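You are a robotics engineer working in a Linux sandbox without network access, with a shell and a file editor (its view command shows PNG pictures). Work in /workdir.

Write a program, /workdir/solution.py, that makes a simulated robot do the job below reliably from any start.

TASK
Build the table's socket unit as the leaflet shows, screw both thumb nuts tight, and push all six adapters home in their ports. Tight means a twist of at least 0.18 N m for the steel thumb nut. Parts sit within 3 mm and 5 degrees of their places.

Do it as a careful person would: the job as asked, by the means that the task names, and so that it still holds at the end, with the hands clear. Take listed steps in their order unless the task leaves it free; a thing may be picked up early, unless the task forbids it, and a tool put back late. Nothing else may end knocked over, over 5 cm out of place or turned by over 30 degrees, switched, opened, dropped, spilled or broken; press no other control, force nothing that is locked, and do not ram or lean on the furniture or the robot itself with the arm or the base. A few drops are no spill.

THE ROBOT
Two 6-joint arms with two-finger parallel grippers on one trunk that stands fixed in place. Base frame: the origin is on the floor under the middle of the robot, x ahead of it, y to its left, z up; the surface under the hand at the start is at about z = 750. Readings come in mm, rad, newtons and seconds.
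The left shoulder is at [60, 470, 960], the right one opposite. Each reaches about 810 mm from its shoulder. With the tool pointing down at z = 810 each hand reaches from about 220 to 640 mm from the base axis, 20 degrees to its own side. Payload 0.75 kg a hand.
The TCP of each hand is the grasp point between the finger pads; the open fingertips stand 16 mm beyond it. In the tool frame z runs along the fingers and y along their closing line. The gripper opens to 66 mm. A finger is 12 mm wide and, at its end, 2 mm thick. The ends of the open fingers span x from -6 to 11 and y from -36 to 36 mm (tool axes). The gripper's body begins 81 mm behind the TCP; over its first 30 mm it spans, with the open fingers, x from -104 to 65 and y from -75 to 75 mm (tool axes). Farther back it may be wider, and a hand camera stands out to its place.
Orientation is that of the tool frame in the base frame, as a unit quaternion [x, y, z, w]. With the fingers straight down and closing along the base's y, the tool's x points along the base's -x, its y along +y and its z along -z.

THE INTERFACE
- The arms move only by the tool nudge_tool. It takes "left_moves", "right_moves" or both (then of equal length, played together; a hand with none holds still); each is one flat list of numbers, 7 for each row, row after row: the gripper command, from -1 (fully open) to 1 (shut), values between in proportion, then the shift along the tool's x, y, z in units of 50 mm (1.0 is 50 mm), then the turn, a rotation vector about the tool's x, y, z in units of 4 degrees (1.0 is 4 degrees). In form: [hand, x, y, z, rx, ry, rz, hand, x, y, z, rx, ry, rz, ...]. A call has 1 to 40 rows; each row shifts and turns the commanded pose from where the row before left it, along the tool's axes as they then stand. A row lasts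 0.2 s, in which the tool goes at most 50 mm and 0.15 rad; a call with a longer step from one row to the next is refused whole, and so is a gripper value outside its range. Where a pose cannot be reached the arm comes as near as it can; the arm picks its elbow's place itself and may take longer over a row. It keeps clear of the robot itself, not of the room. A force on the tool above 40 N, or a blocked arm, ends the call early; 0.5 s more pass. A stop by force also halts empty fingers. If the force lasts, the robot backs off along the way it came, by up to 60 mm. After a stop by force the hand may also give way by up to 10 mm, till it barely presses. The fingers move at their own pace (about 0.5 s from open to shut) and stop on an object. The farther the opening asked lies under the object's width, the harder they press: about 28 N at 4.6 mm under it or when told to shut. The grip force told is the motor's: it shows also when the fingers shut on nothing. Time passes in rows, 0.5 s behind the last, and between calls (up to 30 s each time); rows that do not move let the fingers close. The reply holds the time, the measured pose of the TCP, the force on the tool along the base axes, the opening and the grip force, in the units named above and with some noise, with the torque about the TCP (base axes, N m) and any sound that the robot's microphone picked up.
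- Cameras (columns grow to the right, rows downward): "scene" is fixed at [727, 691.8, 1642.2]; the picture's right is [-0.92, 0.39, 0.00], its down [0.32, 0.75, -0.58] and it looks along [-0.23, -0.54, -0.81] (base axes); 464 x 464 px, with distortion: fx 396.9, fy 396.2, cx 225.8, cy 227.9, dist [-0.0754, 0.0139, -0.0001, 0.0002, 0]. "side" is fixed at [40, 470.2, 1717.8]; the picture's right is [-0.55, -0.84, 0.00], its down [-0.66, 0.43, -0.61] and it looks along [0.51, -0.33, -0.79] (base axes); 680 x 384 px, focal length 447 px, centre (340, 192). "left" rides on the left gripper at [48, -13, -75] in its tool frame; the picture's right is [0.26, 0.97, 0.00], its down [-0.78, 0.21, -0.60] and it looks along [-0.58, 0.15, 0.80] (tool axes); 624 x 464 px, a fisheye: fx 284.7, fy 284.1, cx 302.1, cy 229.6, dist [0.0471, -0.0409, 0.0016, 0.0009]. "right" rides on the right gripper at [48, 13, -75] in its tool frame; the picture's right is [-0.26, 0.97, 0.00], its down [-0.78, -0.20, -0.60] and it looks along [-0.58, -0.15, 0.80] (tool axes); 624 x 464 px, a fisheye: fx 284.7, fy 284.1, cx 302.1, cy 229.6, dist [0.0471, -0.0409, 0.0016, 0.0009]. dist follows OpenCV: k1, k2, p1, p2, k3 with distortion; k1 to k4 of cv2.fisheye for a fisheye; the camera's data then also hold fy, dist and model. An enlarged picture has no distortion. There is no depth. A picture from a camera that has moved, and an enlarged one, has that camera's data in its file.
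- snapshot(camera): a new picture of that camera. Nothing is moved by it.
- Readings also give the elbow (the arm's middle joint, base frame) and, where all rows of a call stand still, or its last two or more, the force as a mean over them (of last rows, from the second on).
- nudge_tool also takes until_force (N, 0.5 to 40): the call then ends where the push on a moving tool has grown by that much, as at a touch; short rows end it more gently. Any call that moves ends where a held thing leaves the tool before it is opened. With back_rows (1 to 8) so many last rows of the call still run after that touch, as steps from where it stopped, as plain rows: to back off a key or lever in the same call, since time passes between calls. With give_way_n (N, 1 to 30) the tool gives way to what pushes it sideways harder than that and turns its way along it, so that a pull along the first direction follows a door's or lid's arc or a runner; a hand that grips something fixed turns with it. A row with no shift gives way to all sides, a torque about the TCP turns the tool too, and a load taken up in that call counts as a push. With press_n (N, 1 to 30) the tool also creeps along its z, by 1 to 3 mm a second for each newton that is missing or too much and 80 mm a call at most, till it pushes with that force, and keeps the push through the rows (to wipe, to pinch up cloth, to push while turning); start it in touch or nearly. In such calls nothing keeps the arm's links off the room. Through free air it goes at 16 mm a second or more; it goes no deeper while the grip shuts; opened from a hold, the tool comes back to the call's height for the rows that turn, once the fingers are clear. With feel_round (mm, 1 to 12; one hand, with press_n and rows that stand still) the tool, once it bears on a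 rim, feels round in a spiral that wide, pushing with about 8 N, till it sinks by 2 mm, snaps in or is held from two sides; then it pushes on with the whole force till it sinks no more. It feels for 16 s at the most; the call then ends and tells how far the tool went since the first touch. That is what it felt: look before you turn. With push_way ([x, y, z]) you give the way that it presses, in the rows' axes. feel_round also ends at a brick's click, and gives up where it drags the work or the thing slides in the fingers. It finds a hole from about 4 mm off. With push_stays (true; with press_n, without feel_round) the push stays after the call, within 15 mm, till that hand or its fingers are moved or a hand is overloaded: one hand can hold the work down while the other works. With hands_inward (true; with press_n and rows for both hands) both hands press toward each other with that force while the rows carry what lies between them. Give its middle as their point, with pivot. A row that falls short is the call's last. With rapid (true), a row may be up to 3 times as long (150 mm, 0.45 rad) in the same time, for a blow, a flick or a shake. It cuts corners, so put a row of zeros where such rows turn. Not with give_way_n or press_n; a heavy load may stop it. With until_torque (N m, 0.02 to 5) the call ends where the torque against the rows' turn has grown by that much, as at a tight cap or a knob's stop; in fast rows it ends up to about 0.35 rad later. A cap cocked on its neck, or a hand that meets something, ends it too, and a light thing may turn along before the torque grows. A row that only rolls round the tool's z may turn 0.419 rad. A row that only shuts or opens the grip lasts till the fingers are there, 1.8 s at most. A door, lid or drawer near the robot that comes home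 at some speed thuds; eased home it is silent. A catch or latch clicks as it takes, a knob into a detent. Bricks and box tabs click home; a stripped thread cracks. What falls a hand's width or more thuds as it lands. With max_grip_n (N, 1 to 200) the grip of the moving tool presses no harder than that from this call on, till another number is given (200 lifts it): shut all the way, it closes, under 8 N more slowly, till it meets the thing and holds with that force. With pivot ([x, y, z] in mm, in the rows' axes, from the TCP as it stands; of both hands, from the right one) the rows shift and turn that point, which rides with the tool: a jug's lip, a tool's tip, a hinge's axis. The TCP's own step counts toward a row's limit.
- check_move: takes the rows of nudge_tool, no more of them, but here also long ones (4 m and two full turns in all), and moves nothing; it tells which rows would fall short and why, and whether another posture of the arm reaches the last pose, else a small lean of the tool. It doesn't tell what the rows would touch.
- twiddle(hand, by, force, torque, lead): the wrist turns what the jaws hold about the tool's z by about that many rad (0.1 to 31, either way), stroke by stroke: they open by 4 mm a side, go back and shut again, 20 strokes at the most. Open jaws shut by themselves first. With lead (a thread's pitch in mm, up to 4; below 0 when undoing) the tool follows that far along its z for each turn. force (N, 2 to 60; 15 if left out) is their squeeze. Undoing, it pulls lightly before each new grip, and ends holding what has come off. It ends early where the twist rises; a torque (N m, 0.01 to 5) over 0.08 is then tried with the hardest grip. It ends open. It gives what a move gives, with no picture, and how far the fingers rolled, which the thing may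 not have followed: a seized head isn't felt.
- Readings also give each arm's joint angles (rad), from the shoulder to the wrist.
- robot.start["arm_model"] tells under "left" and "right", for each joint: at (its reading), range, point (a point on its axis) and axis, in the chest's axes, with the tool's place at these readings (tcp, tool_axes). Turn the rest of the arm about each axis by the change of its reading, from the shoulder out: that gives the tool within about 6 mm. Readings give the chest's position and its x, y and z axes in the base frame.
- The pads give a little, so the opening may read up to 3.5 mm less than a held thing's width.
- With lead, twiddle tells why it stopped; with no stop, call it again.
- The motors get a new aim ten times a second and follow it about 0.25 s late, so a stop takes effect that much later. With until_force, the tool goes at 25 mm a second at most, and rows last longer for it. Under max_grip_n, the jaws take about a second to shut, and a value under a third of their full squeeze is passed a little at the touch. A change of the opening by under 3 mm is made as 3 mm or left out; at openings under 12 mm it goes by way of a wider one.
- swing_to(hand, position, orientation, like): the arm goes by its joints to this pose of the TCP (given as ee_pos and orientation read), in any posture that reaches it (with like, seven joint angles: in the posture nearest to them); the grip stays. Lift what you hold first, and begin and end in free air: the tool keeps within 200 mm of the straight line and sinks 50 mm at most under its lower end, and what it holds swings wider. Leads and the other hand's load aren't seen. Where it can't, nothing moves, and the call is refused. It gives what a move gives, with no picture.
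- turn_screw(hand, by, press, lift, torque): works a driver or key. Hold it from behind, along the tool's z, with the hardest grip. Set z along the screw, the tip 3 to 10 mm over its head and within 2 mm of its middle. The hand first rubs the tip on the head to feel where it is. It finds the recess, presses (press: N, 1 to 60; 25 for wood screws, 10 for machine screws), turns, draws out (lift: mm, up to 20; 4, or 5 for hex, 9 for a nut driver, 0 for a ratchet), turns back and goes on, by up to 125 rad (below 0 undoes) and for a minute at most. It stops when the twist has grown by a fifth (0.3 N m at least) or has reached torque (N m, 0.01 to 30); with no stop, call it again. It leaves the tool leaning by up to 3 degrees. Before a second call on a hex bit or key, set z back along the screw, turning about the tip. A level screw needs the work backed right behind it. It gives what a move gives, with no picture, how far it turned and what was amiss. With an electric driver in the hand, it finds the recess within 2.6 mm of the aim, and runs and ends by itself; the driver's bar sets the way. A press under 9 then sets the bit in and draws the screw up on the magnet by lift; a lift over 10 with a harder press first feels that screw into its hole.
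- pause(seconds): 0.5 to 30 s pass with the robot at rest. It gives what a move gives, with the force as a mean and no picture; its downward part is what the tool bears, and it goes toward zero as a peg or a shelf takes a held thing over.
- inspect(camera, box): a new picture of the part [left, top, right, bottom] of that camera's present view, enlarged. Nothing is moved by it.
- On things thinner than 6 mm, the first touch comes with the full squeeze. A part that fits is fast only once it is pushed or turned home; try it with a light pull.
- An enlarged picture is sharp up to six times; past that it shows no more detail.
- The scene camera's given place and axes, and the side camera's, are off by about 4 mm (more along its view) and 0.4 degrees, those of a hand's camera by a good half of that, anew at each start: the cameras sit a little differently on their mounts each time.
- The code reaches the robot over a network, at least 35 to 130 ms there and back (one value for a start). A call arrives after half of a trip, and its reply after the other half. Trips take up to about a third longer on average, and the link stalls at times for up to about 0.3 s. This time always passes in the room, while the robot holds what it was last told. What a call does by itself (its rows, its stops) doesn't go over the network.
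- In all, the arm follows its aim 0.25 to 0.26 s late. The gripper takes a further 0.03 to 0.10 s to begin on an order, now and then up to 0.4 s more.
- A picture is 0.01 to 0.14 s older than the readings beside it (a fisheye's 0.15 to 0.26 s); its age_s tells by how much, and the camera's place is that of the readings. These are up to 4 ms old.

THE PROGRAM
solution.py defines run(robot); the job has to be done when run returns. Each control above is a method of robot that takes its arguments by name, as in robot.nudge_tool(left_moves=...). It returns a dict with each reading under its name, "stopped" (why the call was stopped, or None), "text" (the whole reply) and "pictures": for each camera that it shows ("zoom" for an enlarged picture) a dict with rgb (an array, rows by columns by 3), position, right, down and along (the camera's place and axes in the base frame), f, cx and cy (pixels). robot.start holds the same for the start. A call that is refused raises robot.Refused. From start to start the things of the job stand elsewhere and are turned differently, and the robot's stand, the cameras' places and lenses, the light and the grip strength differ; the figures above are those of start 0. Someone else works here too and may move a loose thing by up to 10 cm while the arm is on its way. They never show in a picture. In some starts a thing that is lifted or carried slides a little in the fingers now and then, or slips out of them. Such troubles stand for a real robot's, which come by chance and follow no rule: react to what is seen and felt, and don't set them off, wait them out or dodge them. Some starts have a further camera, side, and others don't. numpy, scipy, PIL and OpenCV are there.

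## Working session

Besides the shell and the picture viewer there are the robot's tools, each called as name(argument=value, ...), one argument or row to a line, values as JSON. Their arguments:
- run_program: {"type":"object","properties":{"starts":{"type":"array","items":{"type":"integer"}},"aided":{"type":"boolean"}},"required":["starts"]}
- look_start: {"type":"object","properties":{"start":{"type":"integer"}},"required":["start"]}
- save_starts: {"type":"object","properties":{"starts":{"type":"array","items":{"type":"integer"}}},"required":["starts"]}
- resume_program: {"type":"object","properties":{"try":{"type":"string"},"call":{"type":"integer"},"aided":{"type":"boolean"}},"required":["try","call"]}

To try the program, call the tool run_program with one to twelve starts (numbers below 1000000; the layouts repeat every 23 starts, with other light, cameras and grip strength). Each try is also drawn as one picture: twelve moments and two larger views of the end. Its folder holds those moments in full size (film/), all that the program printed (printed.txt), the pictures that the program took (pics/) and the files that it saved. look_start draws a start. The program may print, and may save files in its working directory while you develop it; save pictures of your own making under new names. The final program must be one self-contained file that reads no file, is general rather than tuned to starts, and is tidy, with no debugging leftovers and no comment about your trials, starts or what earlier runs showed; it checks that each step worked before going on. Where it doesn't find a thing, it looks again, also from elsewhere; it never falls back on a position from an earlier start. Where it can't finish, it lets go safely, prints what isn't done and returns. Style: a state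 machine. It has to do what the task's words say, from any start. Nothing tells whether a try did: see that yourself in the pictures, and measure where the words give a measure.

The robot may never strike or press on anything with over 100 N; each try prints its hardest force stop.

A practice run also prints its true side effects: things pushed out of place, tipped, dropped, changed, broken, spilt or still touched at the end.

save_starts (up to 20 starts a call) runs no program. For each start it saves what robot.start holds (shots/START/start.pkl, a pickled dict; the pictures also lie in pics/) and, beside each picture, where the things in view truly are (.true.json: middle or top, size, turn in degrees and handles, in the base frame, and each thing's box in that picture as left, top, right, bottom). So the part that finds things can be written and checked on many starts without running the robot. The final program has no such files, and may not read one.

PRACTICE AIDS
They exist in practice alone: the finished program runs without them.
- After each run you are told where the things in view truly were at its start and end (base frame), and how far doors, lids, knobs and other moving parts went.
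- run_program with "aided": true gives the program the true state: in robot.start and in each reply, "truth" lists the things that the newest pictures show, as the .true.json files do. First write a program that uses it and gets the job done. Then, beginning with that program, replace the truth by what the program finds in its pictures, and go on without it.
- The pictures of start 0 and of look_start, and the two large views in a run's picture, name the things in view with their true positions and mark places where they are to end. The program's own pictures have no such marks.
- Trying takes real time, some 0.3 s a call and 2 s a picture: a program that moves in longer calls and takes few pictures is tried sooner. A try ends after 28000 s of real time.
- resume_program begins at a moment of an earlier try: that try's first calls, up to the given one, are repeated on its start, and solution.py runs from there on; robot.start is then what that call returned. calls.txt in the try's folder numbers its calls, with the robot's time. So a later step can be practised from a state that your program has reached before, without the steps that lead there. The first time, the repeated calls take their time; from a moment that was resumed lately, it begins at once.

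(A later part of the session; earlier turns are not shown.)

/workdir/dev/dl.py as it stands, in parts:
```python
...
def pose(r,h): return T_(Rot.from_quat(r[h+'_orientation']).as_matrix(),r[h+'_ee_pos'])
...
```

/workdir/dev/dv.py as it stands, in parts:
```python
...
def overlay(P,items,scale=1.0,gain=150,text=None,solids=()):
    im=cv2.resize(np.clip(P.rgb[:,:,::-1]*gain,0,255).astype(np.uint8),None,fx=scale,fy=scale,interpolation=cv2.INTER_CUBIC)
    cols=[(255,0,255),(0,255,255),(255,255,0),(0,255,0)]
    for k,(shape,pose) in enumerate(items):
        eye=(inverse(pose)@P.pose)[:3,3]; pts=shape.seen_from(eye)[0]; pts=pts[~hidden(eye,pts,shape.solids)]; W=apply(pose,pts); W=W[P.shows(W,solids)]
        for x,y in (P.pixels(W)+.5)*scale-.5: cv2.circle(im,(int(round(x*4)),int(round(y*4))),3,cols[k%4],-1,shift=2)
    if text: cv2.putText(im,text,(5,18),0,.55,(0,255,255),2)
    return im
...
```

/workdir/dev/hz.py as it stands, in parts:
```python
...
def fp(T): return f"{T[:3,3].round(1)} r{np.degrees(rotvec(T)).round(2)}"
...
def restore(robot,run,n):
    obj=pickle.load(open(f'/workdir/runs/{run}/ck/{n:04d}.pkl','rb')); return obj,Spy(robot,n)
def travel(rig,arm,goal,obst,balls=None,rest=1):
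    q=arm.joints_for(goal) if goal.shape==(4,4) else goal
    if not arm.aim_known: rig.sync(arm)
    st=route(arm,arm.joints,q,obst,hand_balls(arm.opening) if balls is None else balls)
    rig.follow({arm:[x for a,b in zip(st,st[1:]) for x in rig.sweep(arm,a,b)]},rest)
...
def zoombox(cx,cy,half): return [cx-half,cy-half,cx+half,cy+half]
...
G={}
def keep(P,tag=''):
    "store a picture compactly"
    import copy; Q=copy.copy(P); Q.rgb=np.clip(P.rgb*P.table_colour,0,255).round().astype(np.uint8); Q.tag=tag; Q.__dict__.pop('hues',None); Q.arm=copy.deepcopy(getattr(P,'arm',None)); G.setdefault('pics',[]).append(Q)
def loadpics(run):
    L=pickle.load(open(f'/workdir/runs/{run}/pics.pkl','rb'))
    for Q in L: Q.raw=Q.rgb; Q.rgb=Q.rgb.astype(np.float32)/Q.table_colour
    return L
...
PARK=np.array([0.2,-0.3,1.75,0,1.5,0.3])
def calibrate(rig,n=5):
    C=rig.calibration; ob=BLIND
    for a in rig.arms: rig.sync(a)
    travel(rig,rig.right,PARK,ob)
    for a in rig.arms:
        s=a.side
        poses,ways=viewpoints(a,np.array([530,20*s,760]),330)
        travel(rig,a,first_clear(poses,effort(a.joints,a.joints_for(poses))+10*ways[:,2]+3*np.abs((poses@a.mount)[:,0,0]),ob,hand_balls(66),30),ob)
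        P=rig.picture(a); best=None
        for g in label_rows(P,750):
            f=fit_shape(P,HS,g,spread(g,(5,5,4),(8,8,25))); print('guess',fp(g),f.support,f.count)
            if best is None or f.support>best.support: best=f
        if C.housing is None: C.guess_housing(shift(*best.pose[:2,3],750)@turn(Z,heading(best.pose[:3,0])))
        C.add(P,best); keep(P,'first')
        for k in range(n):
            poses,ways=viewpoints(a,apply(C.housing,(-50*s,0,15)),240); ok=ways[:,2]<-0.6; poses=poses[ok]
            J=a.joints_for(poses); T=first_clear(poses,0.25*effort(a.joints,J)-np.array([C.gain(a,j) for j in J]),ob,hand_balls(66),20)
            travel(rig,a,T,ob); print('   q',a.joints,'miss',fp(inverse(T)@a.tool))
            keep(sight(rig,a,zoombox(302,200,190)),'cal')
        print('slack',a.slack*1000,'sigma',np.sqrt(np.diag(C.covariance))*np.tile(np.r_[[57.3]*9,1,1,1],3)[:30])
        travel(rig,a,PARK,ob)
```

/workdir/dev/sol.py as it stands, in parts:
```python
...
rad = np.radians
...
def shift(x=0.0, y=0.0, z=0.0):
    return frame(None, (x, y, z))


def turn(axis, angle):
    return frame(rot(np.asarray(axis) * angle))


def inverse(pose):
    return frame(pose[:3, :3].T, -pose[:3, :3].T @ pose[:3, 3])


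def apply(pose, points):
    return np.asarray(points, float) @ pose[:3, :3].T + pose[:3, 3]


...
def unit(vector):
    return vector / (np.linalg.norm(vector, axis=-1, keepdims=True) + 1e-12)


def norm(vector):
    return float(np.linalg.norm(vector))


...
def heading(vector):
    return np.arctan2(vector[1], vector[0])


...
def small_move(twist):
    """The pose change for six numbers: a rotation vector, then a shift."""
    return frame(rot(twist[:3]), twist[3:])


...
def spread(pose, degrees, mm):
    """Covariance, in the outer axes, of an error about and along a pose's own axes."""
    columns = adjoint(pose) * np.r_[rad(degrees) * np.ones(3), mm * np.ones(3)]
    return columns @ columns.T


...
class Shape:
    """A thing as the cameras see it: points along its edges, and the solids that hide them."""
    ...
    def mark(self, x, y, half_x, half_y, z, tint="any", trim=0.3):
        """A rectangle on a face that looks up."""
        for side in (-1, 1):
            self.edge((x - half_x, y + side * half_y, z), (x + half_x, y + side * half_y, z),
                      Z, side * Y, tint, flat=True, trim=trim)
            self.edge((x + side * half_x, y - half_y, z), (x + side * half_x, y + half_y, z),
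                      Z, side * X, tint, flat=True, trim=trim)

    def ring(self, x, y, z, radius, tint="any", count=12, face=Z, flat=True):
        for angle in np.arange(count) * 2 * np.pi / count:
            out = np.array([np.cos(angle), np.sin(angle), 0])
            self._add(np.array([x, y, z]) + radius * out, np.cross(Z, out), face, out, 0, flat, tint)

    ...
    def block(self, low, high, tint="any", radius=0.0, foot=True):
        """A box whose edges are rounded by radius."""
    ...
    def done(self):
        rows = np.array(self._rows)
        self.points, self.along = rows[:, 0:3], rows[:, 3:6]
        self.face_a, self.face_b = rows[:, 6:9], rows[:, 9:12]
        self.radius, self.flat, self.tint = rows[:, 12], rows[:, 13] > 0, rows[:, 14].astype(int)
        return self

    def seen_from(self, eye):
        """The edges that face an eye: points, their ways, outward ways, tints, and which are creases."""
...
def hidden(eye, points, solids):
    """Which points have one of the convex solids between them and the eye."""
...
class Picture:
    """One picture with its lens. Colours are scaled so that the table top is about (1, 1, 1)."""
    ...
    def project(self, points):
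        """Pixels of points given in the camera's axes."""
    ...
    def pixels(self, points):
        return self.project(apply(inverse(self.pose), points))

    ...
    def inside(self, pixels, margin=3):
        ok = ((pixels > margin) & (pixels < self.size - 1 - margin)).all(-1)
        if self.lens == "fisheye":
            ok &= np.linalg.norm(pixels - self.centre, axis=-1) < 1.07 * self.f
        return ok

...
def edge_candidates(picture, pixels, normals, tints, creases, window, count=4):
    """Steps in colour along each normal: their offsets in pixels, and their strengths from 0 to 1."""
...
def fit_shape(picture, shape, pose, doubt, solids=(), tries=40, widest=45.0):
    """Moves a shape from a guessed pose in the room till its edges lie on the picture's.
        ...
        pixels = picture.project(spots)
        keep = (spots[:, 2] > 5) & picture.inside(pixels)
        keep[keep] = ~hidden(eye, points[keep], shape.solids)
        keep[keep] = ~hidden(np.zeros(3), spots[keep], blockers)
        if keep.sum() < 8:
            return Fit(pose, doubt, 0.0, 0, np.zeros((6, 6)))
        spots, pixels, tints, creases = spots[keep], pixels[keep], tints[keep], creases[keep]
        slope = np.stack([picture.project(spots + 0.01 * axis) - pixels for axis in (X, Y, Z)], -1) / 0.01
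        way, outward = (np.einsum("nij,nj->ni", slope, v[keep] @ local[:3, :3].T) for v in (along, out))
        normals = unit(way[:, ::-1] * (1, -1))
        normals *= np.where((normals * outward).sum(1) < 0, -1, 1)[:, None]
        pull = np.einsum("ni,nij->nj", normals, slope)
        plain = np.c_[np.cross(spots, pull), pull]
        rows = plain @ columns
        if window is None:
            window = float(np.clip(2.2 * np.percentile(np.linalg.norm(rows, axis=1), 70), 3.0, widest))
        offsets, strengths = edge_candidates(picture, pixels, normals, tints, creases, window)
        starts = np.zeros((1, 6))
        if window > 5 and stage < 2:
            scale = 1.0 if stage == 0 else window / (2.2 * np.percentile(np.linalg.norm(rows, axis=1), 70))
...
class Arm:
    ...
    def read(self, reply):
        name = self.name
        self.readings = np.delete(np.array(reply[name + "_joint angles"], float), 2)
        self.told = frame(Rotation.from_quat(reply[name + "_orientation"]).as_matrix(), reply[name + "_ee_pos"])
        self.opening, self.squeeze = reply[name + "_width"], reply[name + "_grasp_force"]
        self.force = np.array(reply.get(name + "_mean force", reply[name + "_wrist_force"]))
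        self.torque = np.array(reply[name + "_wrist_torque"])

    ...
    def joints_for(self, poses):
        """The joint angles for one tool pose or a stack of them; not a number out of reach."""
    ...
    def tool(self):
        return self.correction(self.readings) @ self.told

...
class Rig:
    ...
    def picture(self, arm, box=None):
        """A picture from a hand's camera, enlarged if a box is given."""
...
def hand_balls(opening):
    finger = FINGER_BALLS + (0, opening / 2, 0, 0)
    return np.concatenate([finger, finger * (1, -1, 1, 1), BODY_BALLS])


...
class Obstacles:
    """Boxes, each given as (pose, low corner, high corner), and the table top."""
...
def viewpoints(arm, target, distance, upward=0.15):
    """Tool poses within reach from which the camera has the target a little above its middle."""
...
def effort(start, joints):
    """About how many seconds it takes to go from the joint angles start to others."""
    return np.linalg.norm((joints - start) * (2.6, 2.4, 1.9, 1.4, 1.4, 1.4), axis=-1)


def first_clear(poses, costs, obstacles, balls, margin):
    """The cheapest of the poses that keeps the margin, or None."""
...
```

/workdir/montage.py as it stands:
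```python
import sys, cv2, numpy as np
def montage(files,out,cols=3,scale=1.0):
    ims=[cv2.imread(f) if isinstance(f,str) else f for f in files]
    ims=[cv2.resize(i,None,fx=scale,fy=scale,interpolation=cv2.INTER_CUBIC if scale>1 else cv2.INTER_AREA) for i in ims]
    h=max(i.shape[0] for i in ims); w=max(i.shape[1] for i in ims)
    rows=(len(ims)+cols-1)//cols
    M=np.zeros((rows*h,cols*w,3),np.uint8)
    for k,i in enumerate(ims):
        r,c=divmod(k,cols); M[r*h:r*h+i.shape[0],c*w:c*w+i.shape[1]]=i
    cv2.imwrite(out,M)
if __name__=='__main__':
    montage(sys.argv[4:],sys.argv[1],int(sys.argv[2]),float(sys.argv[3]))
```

View /workdir/v/m.png

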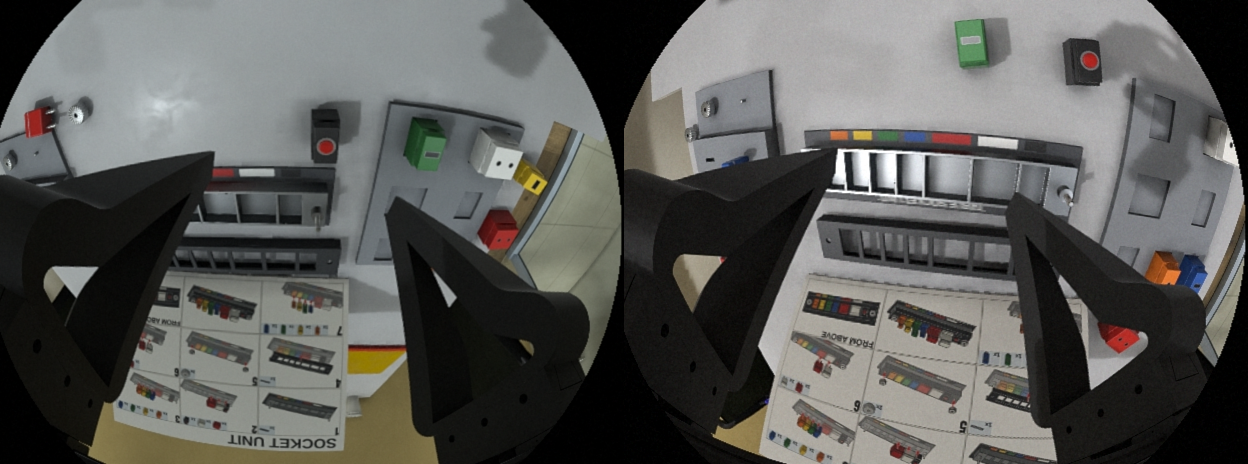

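```bash
cd /workdir && python3 - <<'E'
s=open('dev/hz.py').read()
s=s.replace("viewpoints(a,np.array([530,20*s,760]),330)","viewpoints(a,np.array([490,0,760]),330,0.45)")
s=s.replace("T=first_clear(poses,0.25*effort(a.joints,J)-","T=first_clear(poses,0.12*effort(a.joints,J)+5*(effort(a.joints,J)<0.8)-")
s+='''
def aimbox(arm,target,mm):
    "zoom box round a point of the room"
    P=Picture.__new__(Picture); P.f,P.fy,P.centre,P.lens,P.dist=284.7,284.1,np.array([302.1,229.6]),'fisheye',np.array([0.0471,-0.0409,0.0016,0.0009]); P.pose=arm.tool@arm.mount
    u=P.pixels(np.asarray(target,float)); half=max(52,284*np.arctan(mm/norm(target-P.pose[:3,3]))); return zoombox(u[0],u[1],half)
def truth_boxes(things,skip=()):
    out=[]
    for t in things:
        if any(t is s for s in skip): continue
        c=np.array(t['centre']); h=np.array(t['size'])/2
        if t['tilt']>20: h=np.array([h.max(),h.max(),(t['foot_top_z'][1]-t['foot_top_z'][0])/2])
        out.append((shift(*c)@turn(Z,rad(t['yaw'])),-h,h))
    return out
def fixed_boxes(H):
    return [(H,(-162,-45,0),(162,45,3.5)),(H,(-153.5,-26.2,0),(153.5,26.2,25.1)),(H,(-150,-7,0),(-136,7,38)),(H,(136,-7,0),(150,7,38)),(H,(-146,-3,0),(-140,3,60)),(H,(140,-3,0),(146,3,60)),
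      (H@shift(0,150,0)@turn(X,-rad(12)),(-215,0,0),(215,150,330)),(H,(195,-130,0),(410,130,26)),(H,(-410,-130,0),(-190,130,10))]
'''
open('dev/hz.py','w').write(s)
E
cat > solution.py <<'E'
import sys; sys.path.insert(0,'/workdir/dev')
from hz import *
@logged
def run(robot):
    rig,spy=restore(robot,'011_start2',37); G['spy']=rig.robot=spy
    import json; things=json.load(open(glob.glob('/workdir/shots/2/pics/*scene.true.json')[0]))['things']
    if len(things)<16: things=things+[t for f in glob.glob('/workdir/shots/2/pics/*.true.json') for t in json.load(open(f))['things']]
    seen={}
    for t in things: seen[(t['name'],tuple(t['centre']))]=t
    things=list(seen.values()); print(len(things))
    C=rig.calibration; ob=Obstacles(truth_boxes(things)+fixed_boxes(C.housing))
    jobs=[('left',(383,207,775),'green',45,3),('left',(420,445,780),'white',50,3),('left',(510,355,780),'red',50,1),('left',(751,377,775),'black',45,3),('left',(722,457,775),'yellow',45,2),('left',(600,432,780),'blueorange',60,2),
      ('left',(510,400,755),'mtray',170,3),('left',(613,240,765),'hoodend',50,3),
      ('right',(378,33,761),'charger',50,4),('right',(454,-317,763),'nutside',30,2),('right',(407,-255,766),'nutpin',30,2),('right',(483,-167,795),'blueA',38,3),('right',(538,-164,795),'orangeA',38,3),
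      ('right',(542,-254,800),'greenA',42,3),('right',(592,-252,795),'yellowA',40,3),('right',(500,-210,770),'atray',170,3),('right',(700,0,880),'leaflet',300,2)]
    last=None
    for n,c,tag,mm,k in jobs:
        a=getattr(rig,n); c=np.array(c,float)
        if last and last is not a: travel(rig,last,PARK,ob)
        last=a; used=[]
        for i in range(k):
            poses,ways=viewpoints(a,c,170 if mm<100 else 330 if mm<200 else 450,0.25 if mm<100 else 0.4)
            want=[-0.75,-0.95,-0.55,-0.75][i]
            cost=0.15*effort(a.joints,a.joints_for(poses))+4*np.abs(ways[:,2]-want)+sum(2*np.maximum(ways@u-0.3,0) for u in used)
            T=first_clear(poses,cost,ob,hand_balls(66),15)
            if T is None: print('none',tag); continue
            used.append(unit(c-(T@a.mount)[:3,3]))
            try: travel(rig,a,T,ob)
            except Blocked as e: print(tag,e); continue
            keep(rig.picture(a,aimbox(a,c,mm) if mm<100 else None),tag); print(len(G['pics'])-1,tag,used[-1])
E
```

```text
(no output)
```

resume_program(
  try="011_start2",
  call=37,
)

```text
start 2: the program ran to its end; ended at 242 s after 91 calls; force stops 0; side effects: none; picture: runs/012_start2/film.png
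truly, at the start (base frame, mm): switch module middle [751.0, 377.0, 772.0], turned -169.0 degrees; mains module middle [420.0, 445.0, 776.0], turned -90.0 degrees; mains module middle [510.0, 355.0, 776.0], turned -90.0 degrees; data module middle [600.0, 460.0, 776.0], turned -90.0 degrees; video module middle [383.0, 207.0, 771.0], turned -134.0 degrees; network module middle [722.0, 457.0, 771.0], turned -62.0 degrees; audio module middle [600.0, 405.0, 776.0], turned -90.0 degrees; socket hood middle [613.0, 101.0, 760.0], turned -88.0 degrees; charger middle [411.0, -196.0, 769.0], turned 119.0 degrees; charger middle [378.0, 33.0, 761.0], turned 60.0 degrees; memory stick middle [483.0, -167.0, 790.0], turned -88.0 degrees; video receiver middle [542.0, -254.0, 795.0], turned -88.0 degrees; network adapter middle [592.0, -252.0, 788.0], turned -88.0 degrees; audio receiver middle [538.0, -164.0, 786.0], turned -88.0 degrees; steel thumb nut middle [454.0, -317.0, 763.0], turned 6.0 degrees; steel thumb nut middle [407.0, -255.0, 766.0], turned -88.0 degrees
truly, at the end (base frame, mm): switch module middle [751.0, 377.0, 772.0], turned -169.0 degrees; mains module middle [420.0, 445.0, 776.0], turned -90.0 degrees; mains module middle [510.0, 355.0, 776.0], turned -90.0 degrees; data module middle [600.0, 460.0, 776.0], turned -90.0 degrees; video module middle [383.0, 207.0, 771.0], turned -134.0 degrees; network module middle [722.0, 457.0, 771.0], turned -62.0 degrees; audio module middle [600.0, 405.0, 776.0], turned -90.0 degrees; socket hood middle [613.0, 101.0, 760.0], turned -88.0 degrees; charger middle [411.0, -196.0, 769.0], turned 119.0 degrees; charger middle [378.0, 33.0, 761.0], turned 60.0 degrees; memory stick middle [483.0, -167.0, 790.0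], turned -88.0 degrees; video receiver middle [542.0, -254.0, 795.0], turned -88.0 degrees; network adapter middle [592.0, -252.0, 788.0], turned -88.0 degrees; audio receiver middle [538.0, -164.0, 786.0], turned -88.0 degrees; steel thumb nut middle [454.0, -317.0, 763.0], turned 6.0 degrees; steel thumb nut middle [407.0, -255.0, 766.0], turned -88.0 degrees
```

```bash
cd /workdir && cat > dev/sp.py <<'E'
"sp.py RUN cols scale idx... : montage of kept pictures"
from hz import *
from montage import montage
L=loadpics(sys.argv[1]); ims=[]
idx=[i for a in sys.argv[4:] for i in (range(int(a.split('-')[0]),int(a.split('-')[1])+1) if '-' in a else [int(a)])] or range(len(L))
for i in idx:
    if i>=len(L): break
    im=L[i].raw[:,:,::-1].copy(); cv2.putText(im,f'{i} {L[i].tag}',(5,24),0,0.8,(0,255,255),2); ims.append(im)
montage(ims,'/workdir/v/m.png',int(sys.argv[2]),float(sys.argv[3]))
E
cat runs/012_start2/log.txt | cut -c1-60 | paste - - - | head -30; cd dev; python3 sp.py 012_start2 5 0.5 0-19
```

```text
16	0 green [ 0.59 -0.23 -0.77]	1 green [-0.39  0.09 -0.91]
2 green [ 0.13  0.83 -0.54]	3 white [-0.1   0.63 -0.77]	4 white [-0.03 -0.43 -0.9 ]
5 white [ 0.68  0.5  -0.54]	6 red [ 0.49  0.4  -0.77]	7 black [ 0.63  0.1  -0.77]
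8 black [ 0.09 -0.23 -0.97]	9 black [ 0.66 -0.52 -0.54]	10 yellow [ 0.54 -0.45 -0.71]
11 yellow [ 0.21  0.23 -0.95]	12 blueorange [ 0.06 -0.7  -0.71]	13 blueorange [-0.01  0.31 -0.95]
14 mtray [ 0.23  0.61 -0.76]	15 mtray [-0.07 -0.42 -0.9 ]	16 mtray [ 0.06 -0.86 -0.51]
17 hoodend [-0.12 -0.69 -0.71]	18 hoodend [ 0.15  0.28 -0.95]	19 hoodend [ 0.83  0.09 -0.54]
20 charger [ 0.4   0.49 -0.78]	21 charger [-0.1  -0.29 -0.95]	22 charger [ 0.74 -0.42 -0.53]
23 charger [-0.57  0.41 -0.71]	24 nutside [-0.63 -0.07 -0.78]	25 nutside [ 0.41 -0.02 -0.91]
26 nutpin [ 0.59 -0.21 -0.78]	27 nutpin [-0.34  0.14 -0.93]	28 blueA [-0.07  0.63 -0.78]
29 blueA [ 0.07 -0.3  -0.95]	30 blueA [ 0.83 -0.1  -0.55]	31 orangeA [ 0.58 -0.26 -0.78]
32 orangeA [-0.34  0.22 -0.91]	33 orangeA [ 0.1   0.83 -0.55]	34 greenA [ 0.1   0.62 -0.78]
35 greenA [ 0.07 -0.3  -0.95]	36 greenA [ 0.78 -0.31 -0.55]	37 yellowA [ 0.49 -0.4  -0.78]
38 yellowA [-0.27  0.3  -0.91]	39 yellowA [ 0.42  0.74 -0.53]	40 atray [ 0.07  0.67 -0.74]
41 atray [ 0.09 -0.31 -0.95]	42 atray [ 0.81 -0.28 -0.51]	43 leaflet [ 0.42  0.51 -0.76]
44 leaflet [ 0.32  0.41 -0.86]	real 249 s	
```

View /workdir/v/m.png

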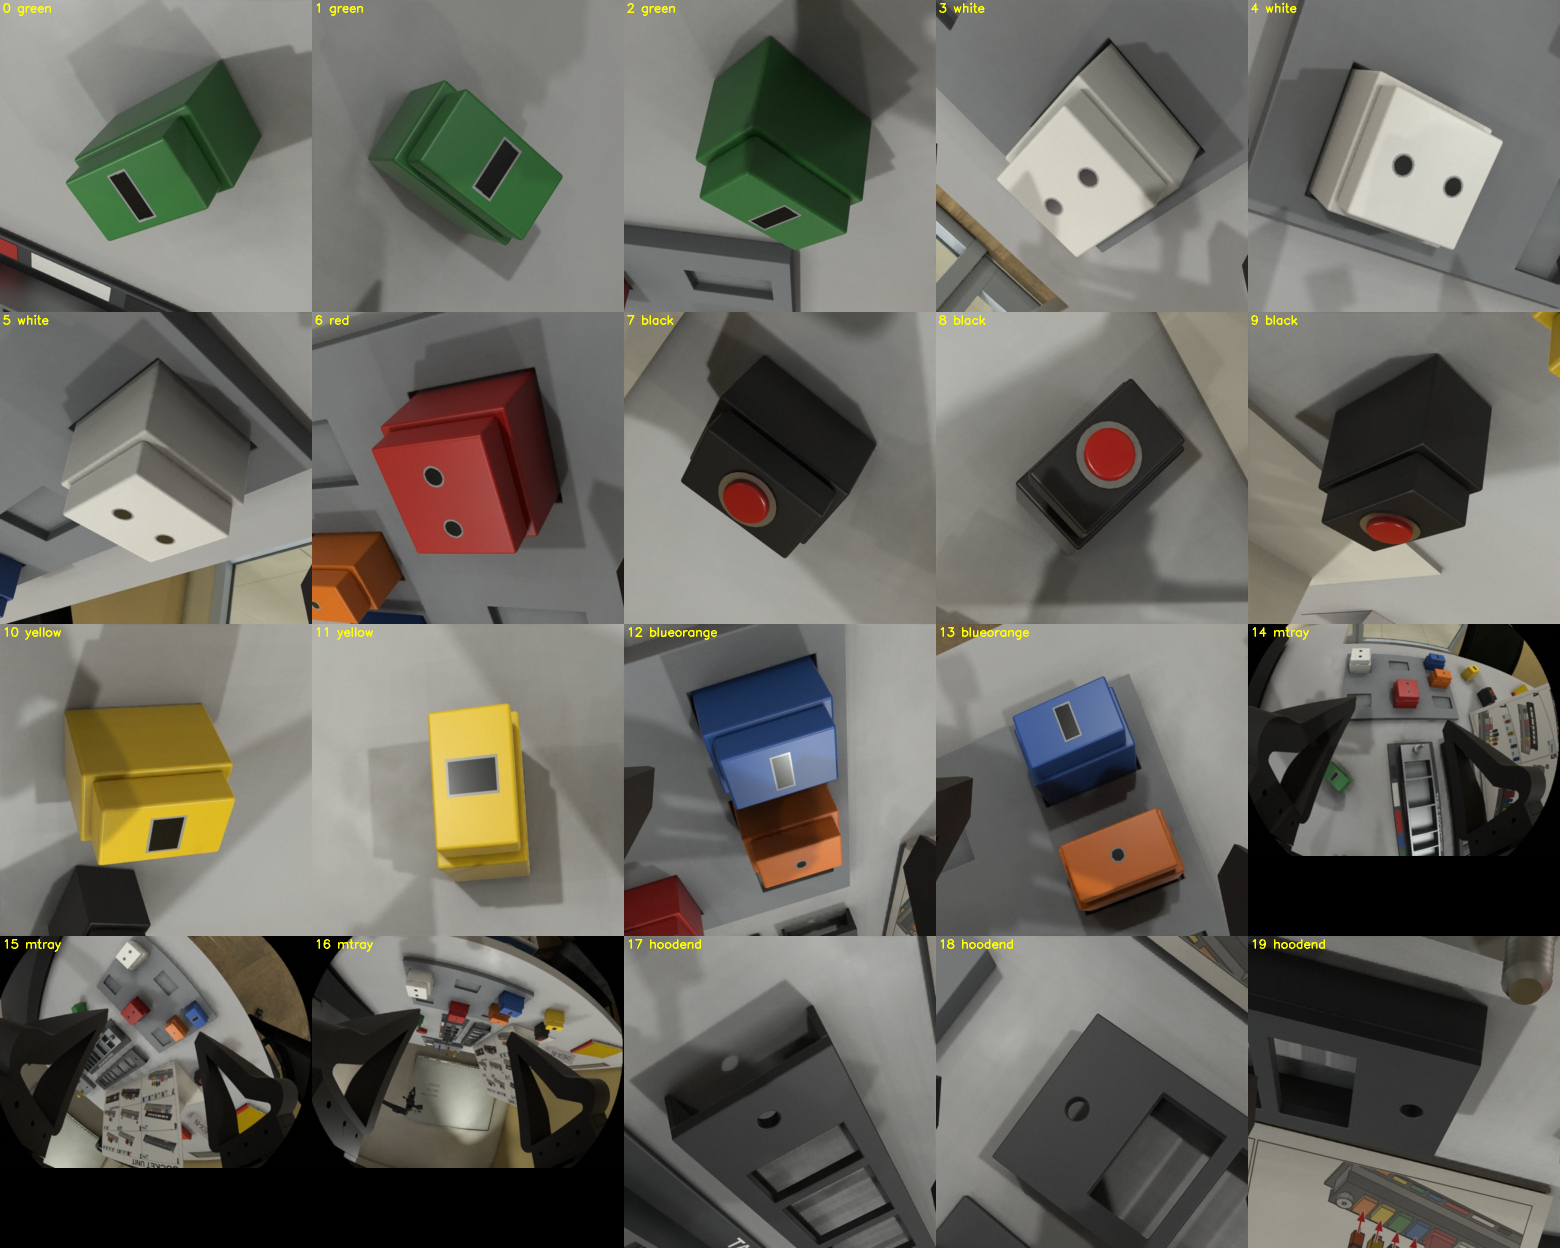

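```bash
cd /workdir/dev; python3 sp.py 012_start2 5 0.5 20-44
```

```text
(no output)
```

View /workdir/v/m.png

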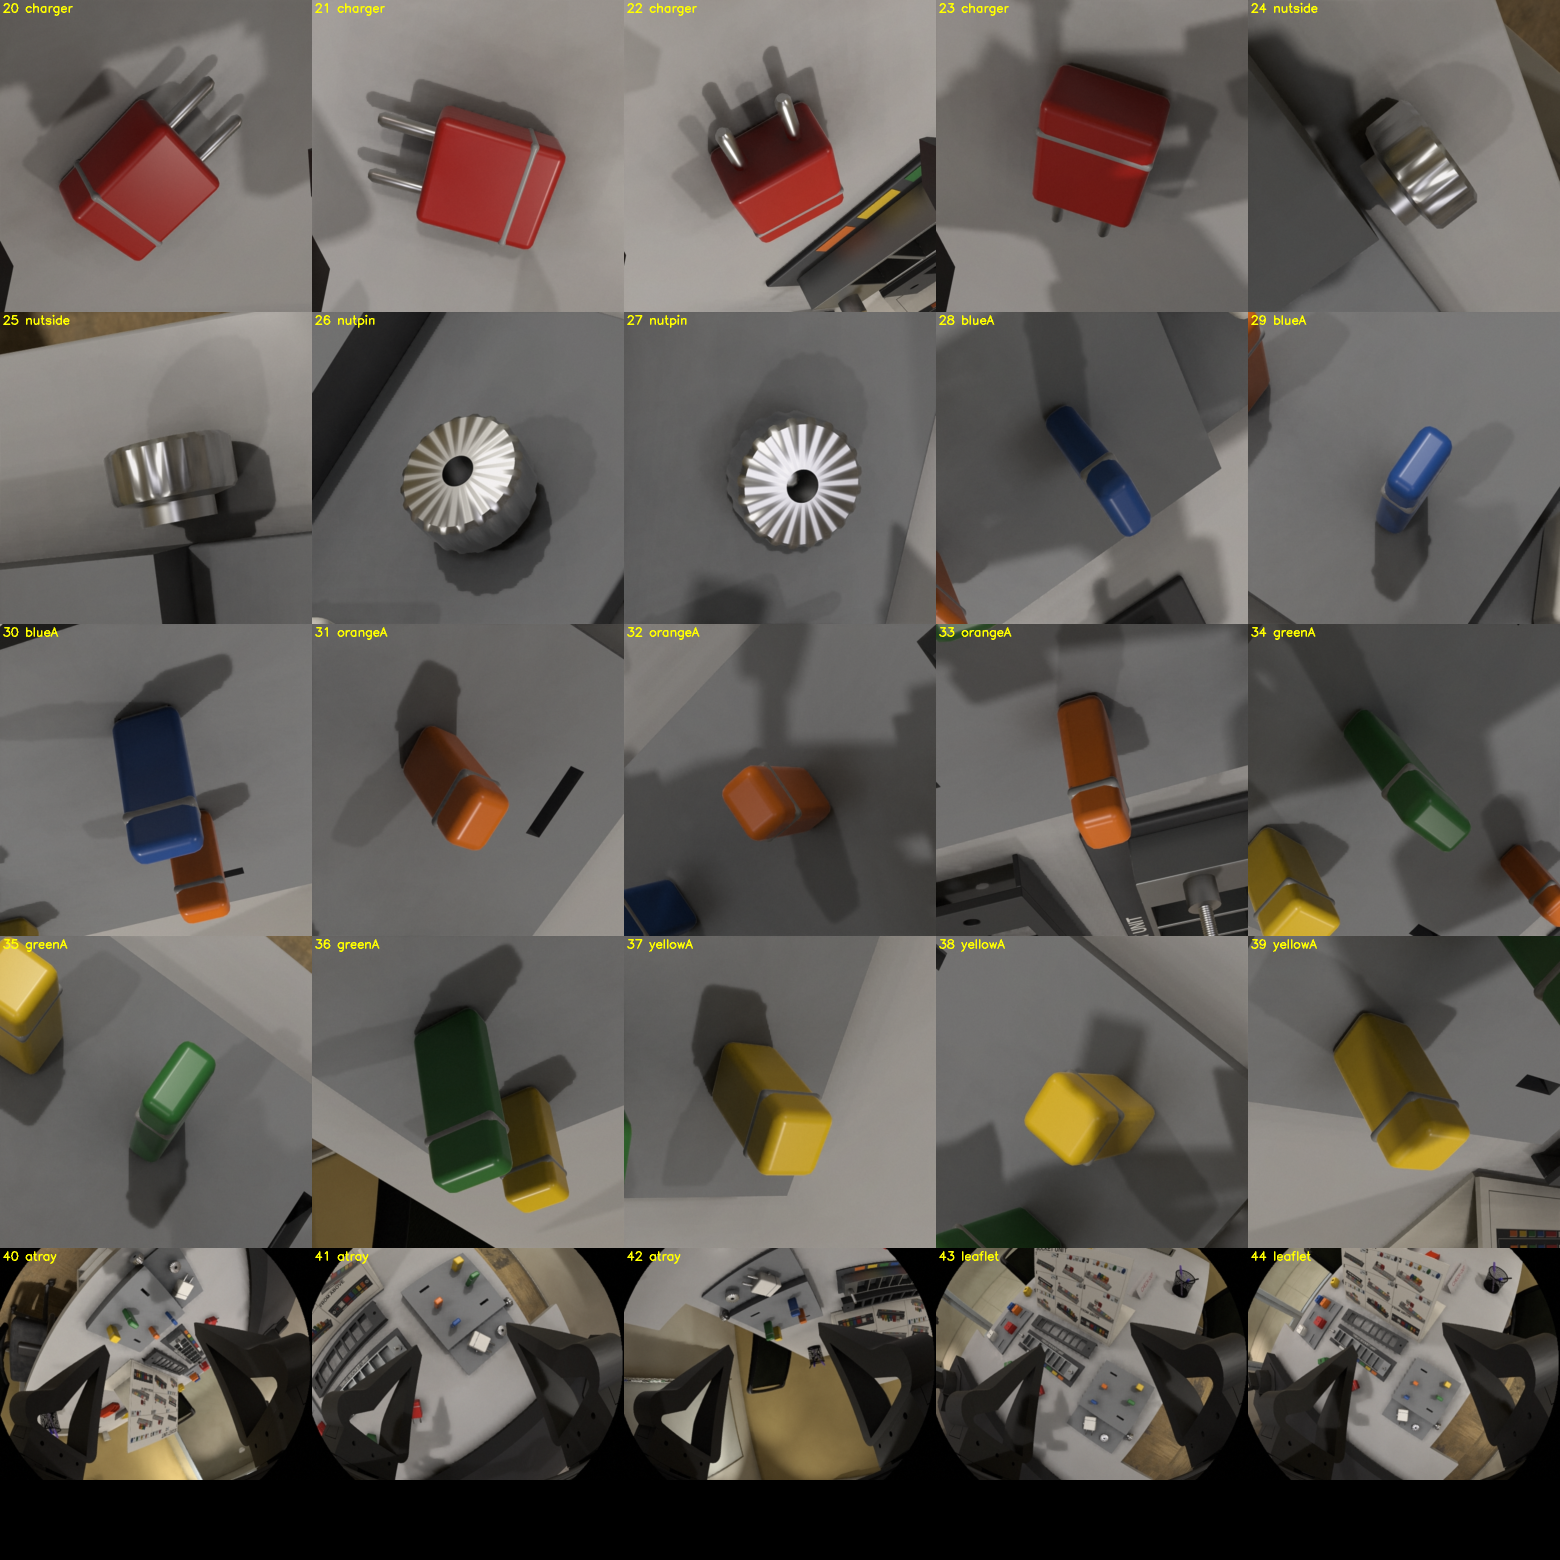

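```bash
cd /workdir/dev; cat > meas.py <<'E'
from hz import *
from dv import overlay
from montage import montage
def measure(fn,par,free,pics,pose,posefree=(2,3,4),windows=(14,9,6,4,3,3),prior=(0.15,0.7),solids=()):
    par=dict(par); n=len(free); cams=[np.zeros(6) for _ in pics]
    for W in windows:
        S=fn(par); Ss=[fn({**par,k:par[k]+1e-3}) for k in free]
        N=n+6+6*len(pics); A=np.zeros((N,N)); b=np.zeros(N); res=[]
        for i,P in enumerate(pics):
            L=inverse(P.pose@small_move(cams[i]))@pose; eye=inverse(L)[:3,3]
            pts,along,out,tints,cre=S.seen_from(eye); sp=apply(L,pts); px=P.project(sp)
            k=P.inside(px,6)&~hidden(eye,pts,S.solids)&~hidden(np.zeros(3),sp,P.blockers)&~hidden(P.pose[:3,3],apply(pose,pts),solids)
            sl=np.stack([P.project(sp+0.01*a)-px for a in(X,Y,Z)],-1)/0.01
            way,ow=(np.einsum('nij,nj->ni',sl,v@L[:3,:3].T) for v in(along,out)); nr=unit(way[:,::-1]*(1,-1)); nr*=np.where((nr*ow).sum(1)<0,-1,1)[:,None]
            pull=np.einsum('ni,nij->nj',nr,sl); pl=pull@L[:3,:3]
            J=np.zeros((len(pts),N))
            for j,S2 in enumerate(Ss):
                p2=S2.seen_from(eye)[0]
                if len(p2)==len(pts): J[:,j]=((p2-pts)*pl).sum(1)/1e-3
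            J[:,n:n+6]=np.c_[np.cross(pts,pl),pl]; J[:,n+6+6*i:n+12+6*i]=-np.c_[np.cross(sp,pull),pull]
            off,st=edge_candidates(P,px[k],nr[k],tints[k],cre[k],W); near=st*np.exp(-.5*(off/(W/2.2))**2); j=near.argmax(1); r=np.arange(len(j)); o=off[r,j]; w=near[r,j]*(near[r,j]>0.1)
            A+=(J[k].T*w)@J[k]/4; b+=(J[k].T*w)@o/4; res.append(np.sum(w*np.abs(o))/(w.sum()+1e-9))
            s=slice(n+6+6*i,n+12+6*i); pw=np.r_[[rad(prior[0])]*3,[prior[1]]*3]**-2.; A[s,s]+=np.diag(pw); b[s]-=pw*cams[i]
        A[:n,:n]+=np.eye(n)*.5
        for j in range(6): A[n+j,n+j]+=(1e-3 if j in posefree else 1e9)
        x=np.linalg.solve(A,b)
        for j,k in enumerate(free): par[k]+=x[j]
        pose=pose@small_move(x[n:n+6]); cams=[c+x[n+6+6*i:n+12+6*i] for i,c in enumerate(cams)]
    print({k:round(float(par[k]),2) for k in free},fp(pose),'res',np.array(res))
    import copy; ims=[]
    for P,c in zip(pics,cams):
        Q=copy.copy(P); Q.pose=P.pose@small_move(c); ims.append(overlay(Q,[(fn(par),pose)]))
    return par,pose,ims
def rough(S,pics,pose,deg=(0.3,0.3,4),mm=(4,4,1)):
    D=spread(pose,deg,mm)
    for P in pics:
        f=fit_shape(P,S,pose,D+spread(P.pose,0.15,0.7),widest=60); print('  rough',round(f.support,2),fp(f.pose))
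        if f.support>.5: last=f.pose
    return shift(*last[:2,3],pose[2,3])@turn(Z,heading(last[:3,0]))
E
cat > m1.py <<'E'
from meas import *
L=loadpics('012_start2')
def mod(colour):
    def fn(p):
        s=Shape(1.5); w=p['w']/2; tint={'white':'any','black':'any'}.get(colour,colour)
        s.block((-w,-p['d']/2,0),(w,p['d']/2,p['hb']),tint,p['r']); s.block((-p['hw']/2,-p['hd']/2,p['hb']-2),(p['hw']/2,p['hd']/2,p['H']),tint,p['r'],foot=False)
        if colour in('white','red'):
            for x in(-1,1): s.ring(x*p['px'],0,p['H'],p['pr'],'dark',20)
        elif colour=='orange': s.ring(0,0,p['H'],p['pr'],'dark',20)
        elif colour=='black': s.ring(0,0,p['H']+p['z1'],p['pr'],'any',24); s.ring(0,0,45,p['pr2'],'red',24)
        else: s.mark(p['ox'],p['oy'],p['px'],p['py'],p['H'])
        return s.done()
    return fn
base=dict(w=27,d=45,hb=30,hw=23,hd=39,H=42,r=.7,ox=0,oy=0)
ims=[]
for col,ids,c,yaw,extra,free in [('green',[0,1,2],(383,207,750),-134,dict(px=9,py=3.5),'w d hb hw hd H r px py ox oy'),('white',[3,4,5],(420,445,755),-90,dict(w=45,hw=41,px=9.5,pr=2.7),'w d hb hw hd px pr'),
   ('black',[7,8,9],(751,377,750),-169,dict(pr=9.5,pr2=7.3,z1=0.3),'hb hw hd pr pr2 z1'),('yellow',[10,11],(722,457,750),-62,dict(px=7,py=5),'hb hw hd px py ox oy'),
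   ('blue',[12,13],(600,460,755),-90,dict(px=7,py=3.5),'px py ox oy'),('orange',[12,13],(600,405,755),-90,dict(pr=2.2),'pr')]:
    print(col,c); fn=mod(col); par={**base,**extra}; pics=[L[i] for i in ids]
    pose=rough(fn(par).__class__ and fn(par),pics,shift(*c)@turn(Z,rad(yaw)))
    par,pose,im=measure(fn,par,free.split(),pics,pose); ims+=im[:2] if col in('green','white','black') else im[1:2]
montage(ims,'/workdir/v/m.png',3,0.75)
E
python3 m1.py
```

```text
green (383, 207, 750)
  rough 0.6 [382.4 206.3 748.7] r[  -1.18    0.73 -134.82]
  rough 0.7 [381.4 206.6 749.1] r[   0.35   -0.51 -134.76]
  rough 0.8 [382.  206.8 749.5] r[  -0.43   -0.95 -135.42]
{'w': 27.65, 'd': 45.64, 'hb': 30.62, 'hw': 23.55, 'hd': 39.7, 'H': 42.67, 'r': 2.34, 'px': 8.3, 'py': 3.44, 'ox': -0.01, 'oy': -0.04} [381.9 206.5 750. ] r[  -0.     -0.   -134.77] res [0.16 0.19 0.14]
white (420, 445, 755)
  rough 0.72 [421.1 445.9 754. ] r[  0.61   0.12 -90.57]
  rough 0.85 [421.2 444.8 754.6] r[ -0.22  -0.13 -90.09]
  rough 0.68 [420.6 444.2 754.5] r[  0.24   0.12 -90.61]
{'w': 44.07, 'd': 45.42, 'hb': 29.68, 'hw': 41.08, 'hd': 38.96, 'px': 9.57, 'pr': 2.96} [420.9 444.5 755. ] r[  0.     0.   -90.28] res [0.53 0.42 0.67]
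black (751, 377, 750)
  rough 0.86 [751.6 372.9 747.9] r[  -0.52   -0.2  -169.44]
  rough 0.86 [753.1 372.9 748.2] r[   0.58   -0.   -169.13]
  rough 0.83 [751.9 373.4 747.5] r[  -0.74   -0.58 -169.58]
{'hb': 32.57, 'hw': 22.83, 'hd': 39.29, 'pr': 9.12, 'pr2': 6.87, 'z1': 1.16} [752.6 373.4 750. ] r[  -0.     -0.   -169.19] res [0.55 0.6  0.46]
yellow (722, 457, 750)
  rough 0.89 [722.7 454.2 748.1] r[ -0.11   0.01 -61.97]
  rough 0.79 [722.4 454.1 748.5] r[  0.27  -0.01 -62.36]
{'hb': 31.78, 'hw': 22.85, 'hd': 39.0, 'px': 7.21, 'py': 4.95, 'ox': -0.07, 'oy': 0.71} [722.6 454.  750. ] r[  0.     0.   -62.14] res [0.55 0.5 ]
blue (600, 460, 755)
  rough 0.77 [601.2 456.9 753.8] r[ -1.06  -0.96 -90.21]
  rough 0.88 [601.5 458.2 753.3] r[ -0.09   0.16 -90.42]
{'px': 6.89, 'py': 3.5, 'ox': -0.61, 'oy': 0.06} [601.4 457.9 755. ] r[ -0.    -0.   -90.27] res [0.75 0.31]
orange (600, 405, 755)
  rough 0.7 [600.7 403.2 753.9] r[ -0.09   0.25 -89.89]
  rough 0.89 [601.1 402.8 753.5] r[ -0.26  -0.13 -90.32]
{'pr': 2.23} [601. 403. 755.] r[ -0.    0.  -90.2] res [0.46 0.37]
```

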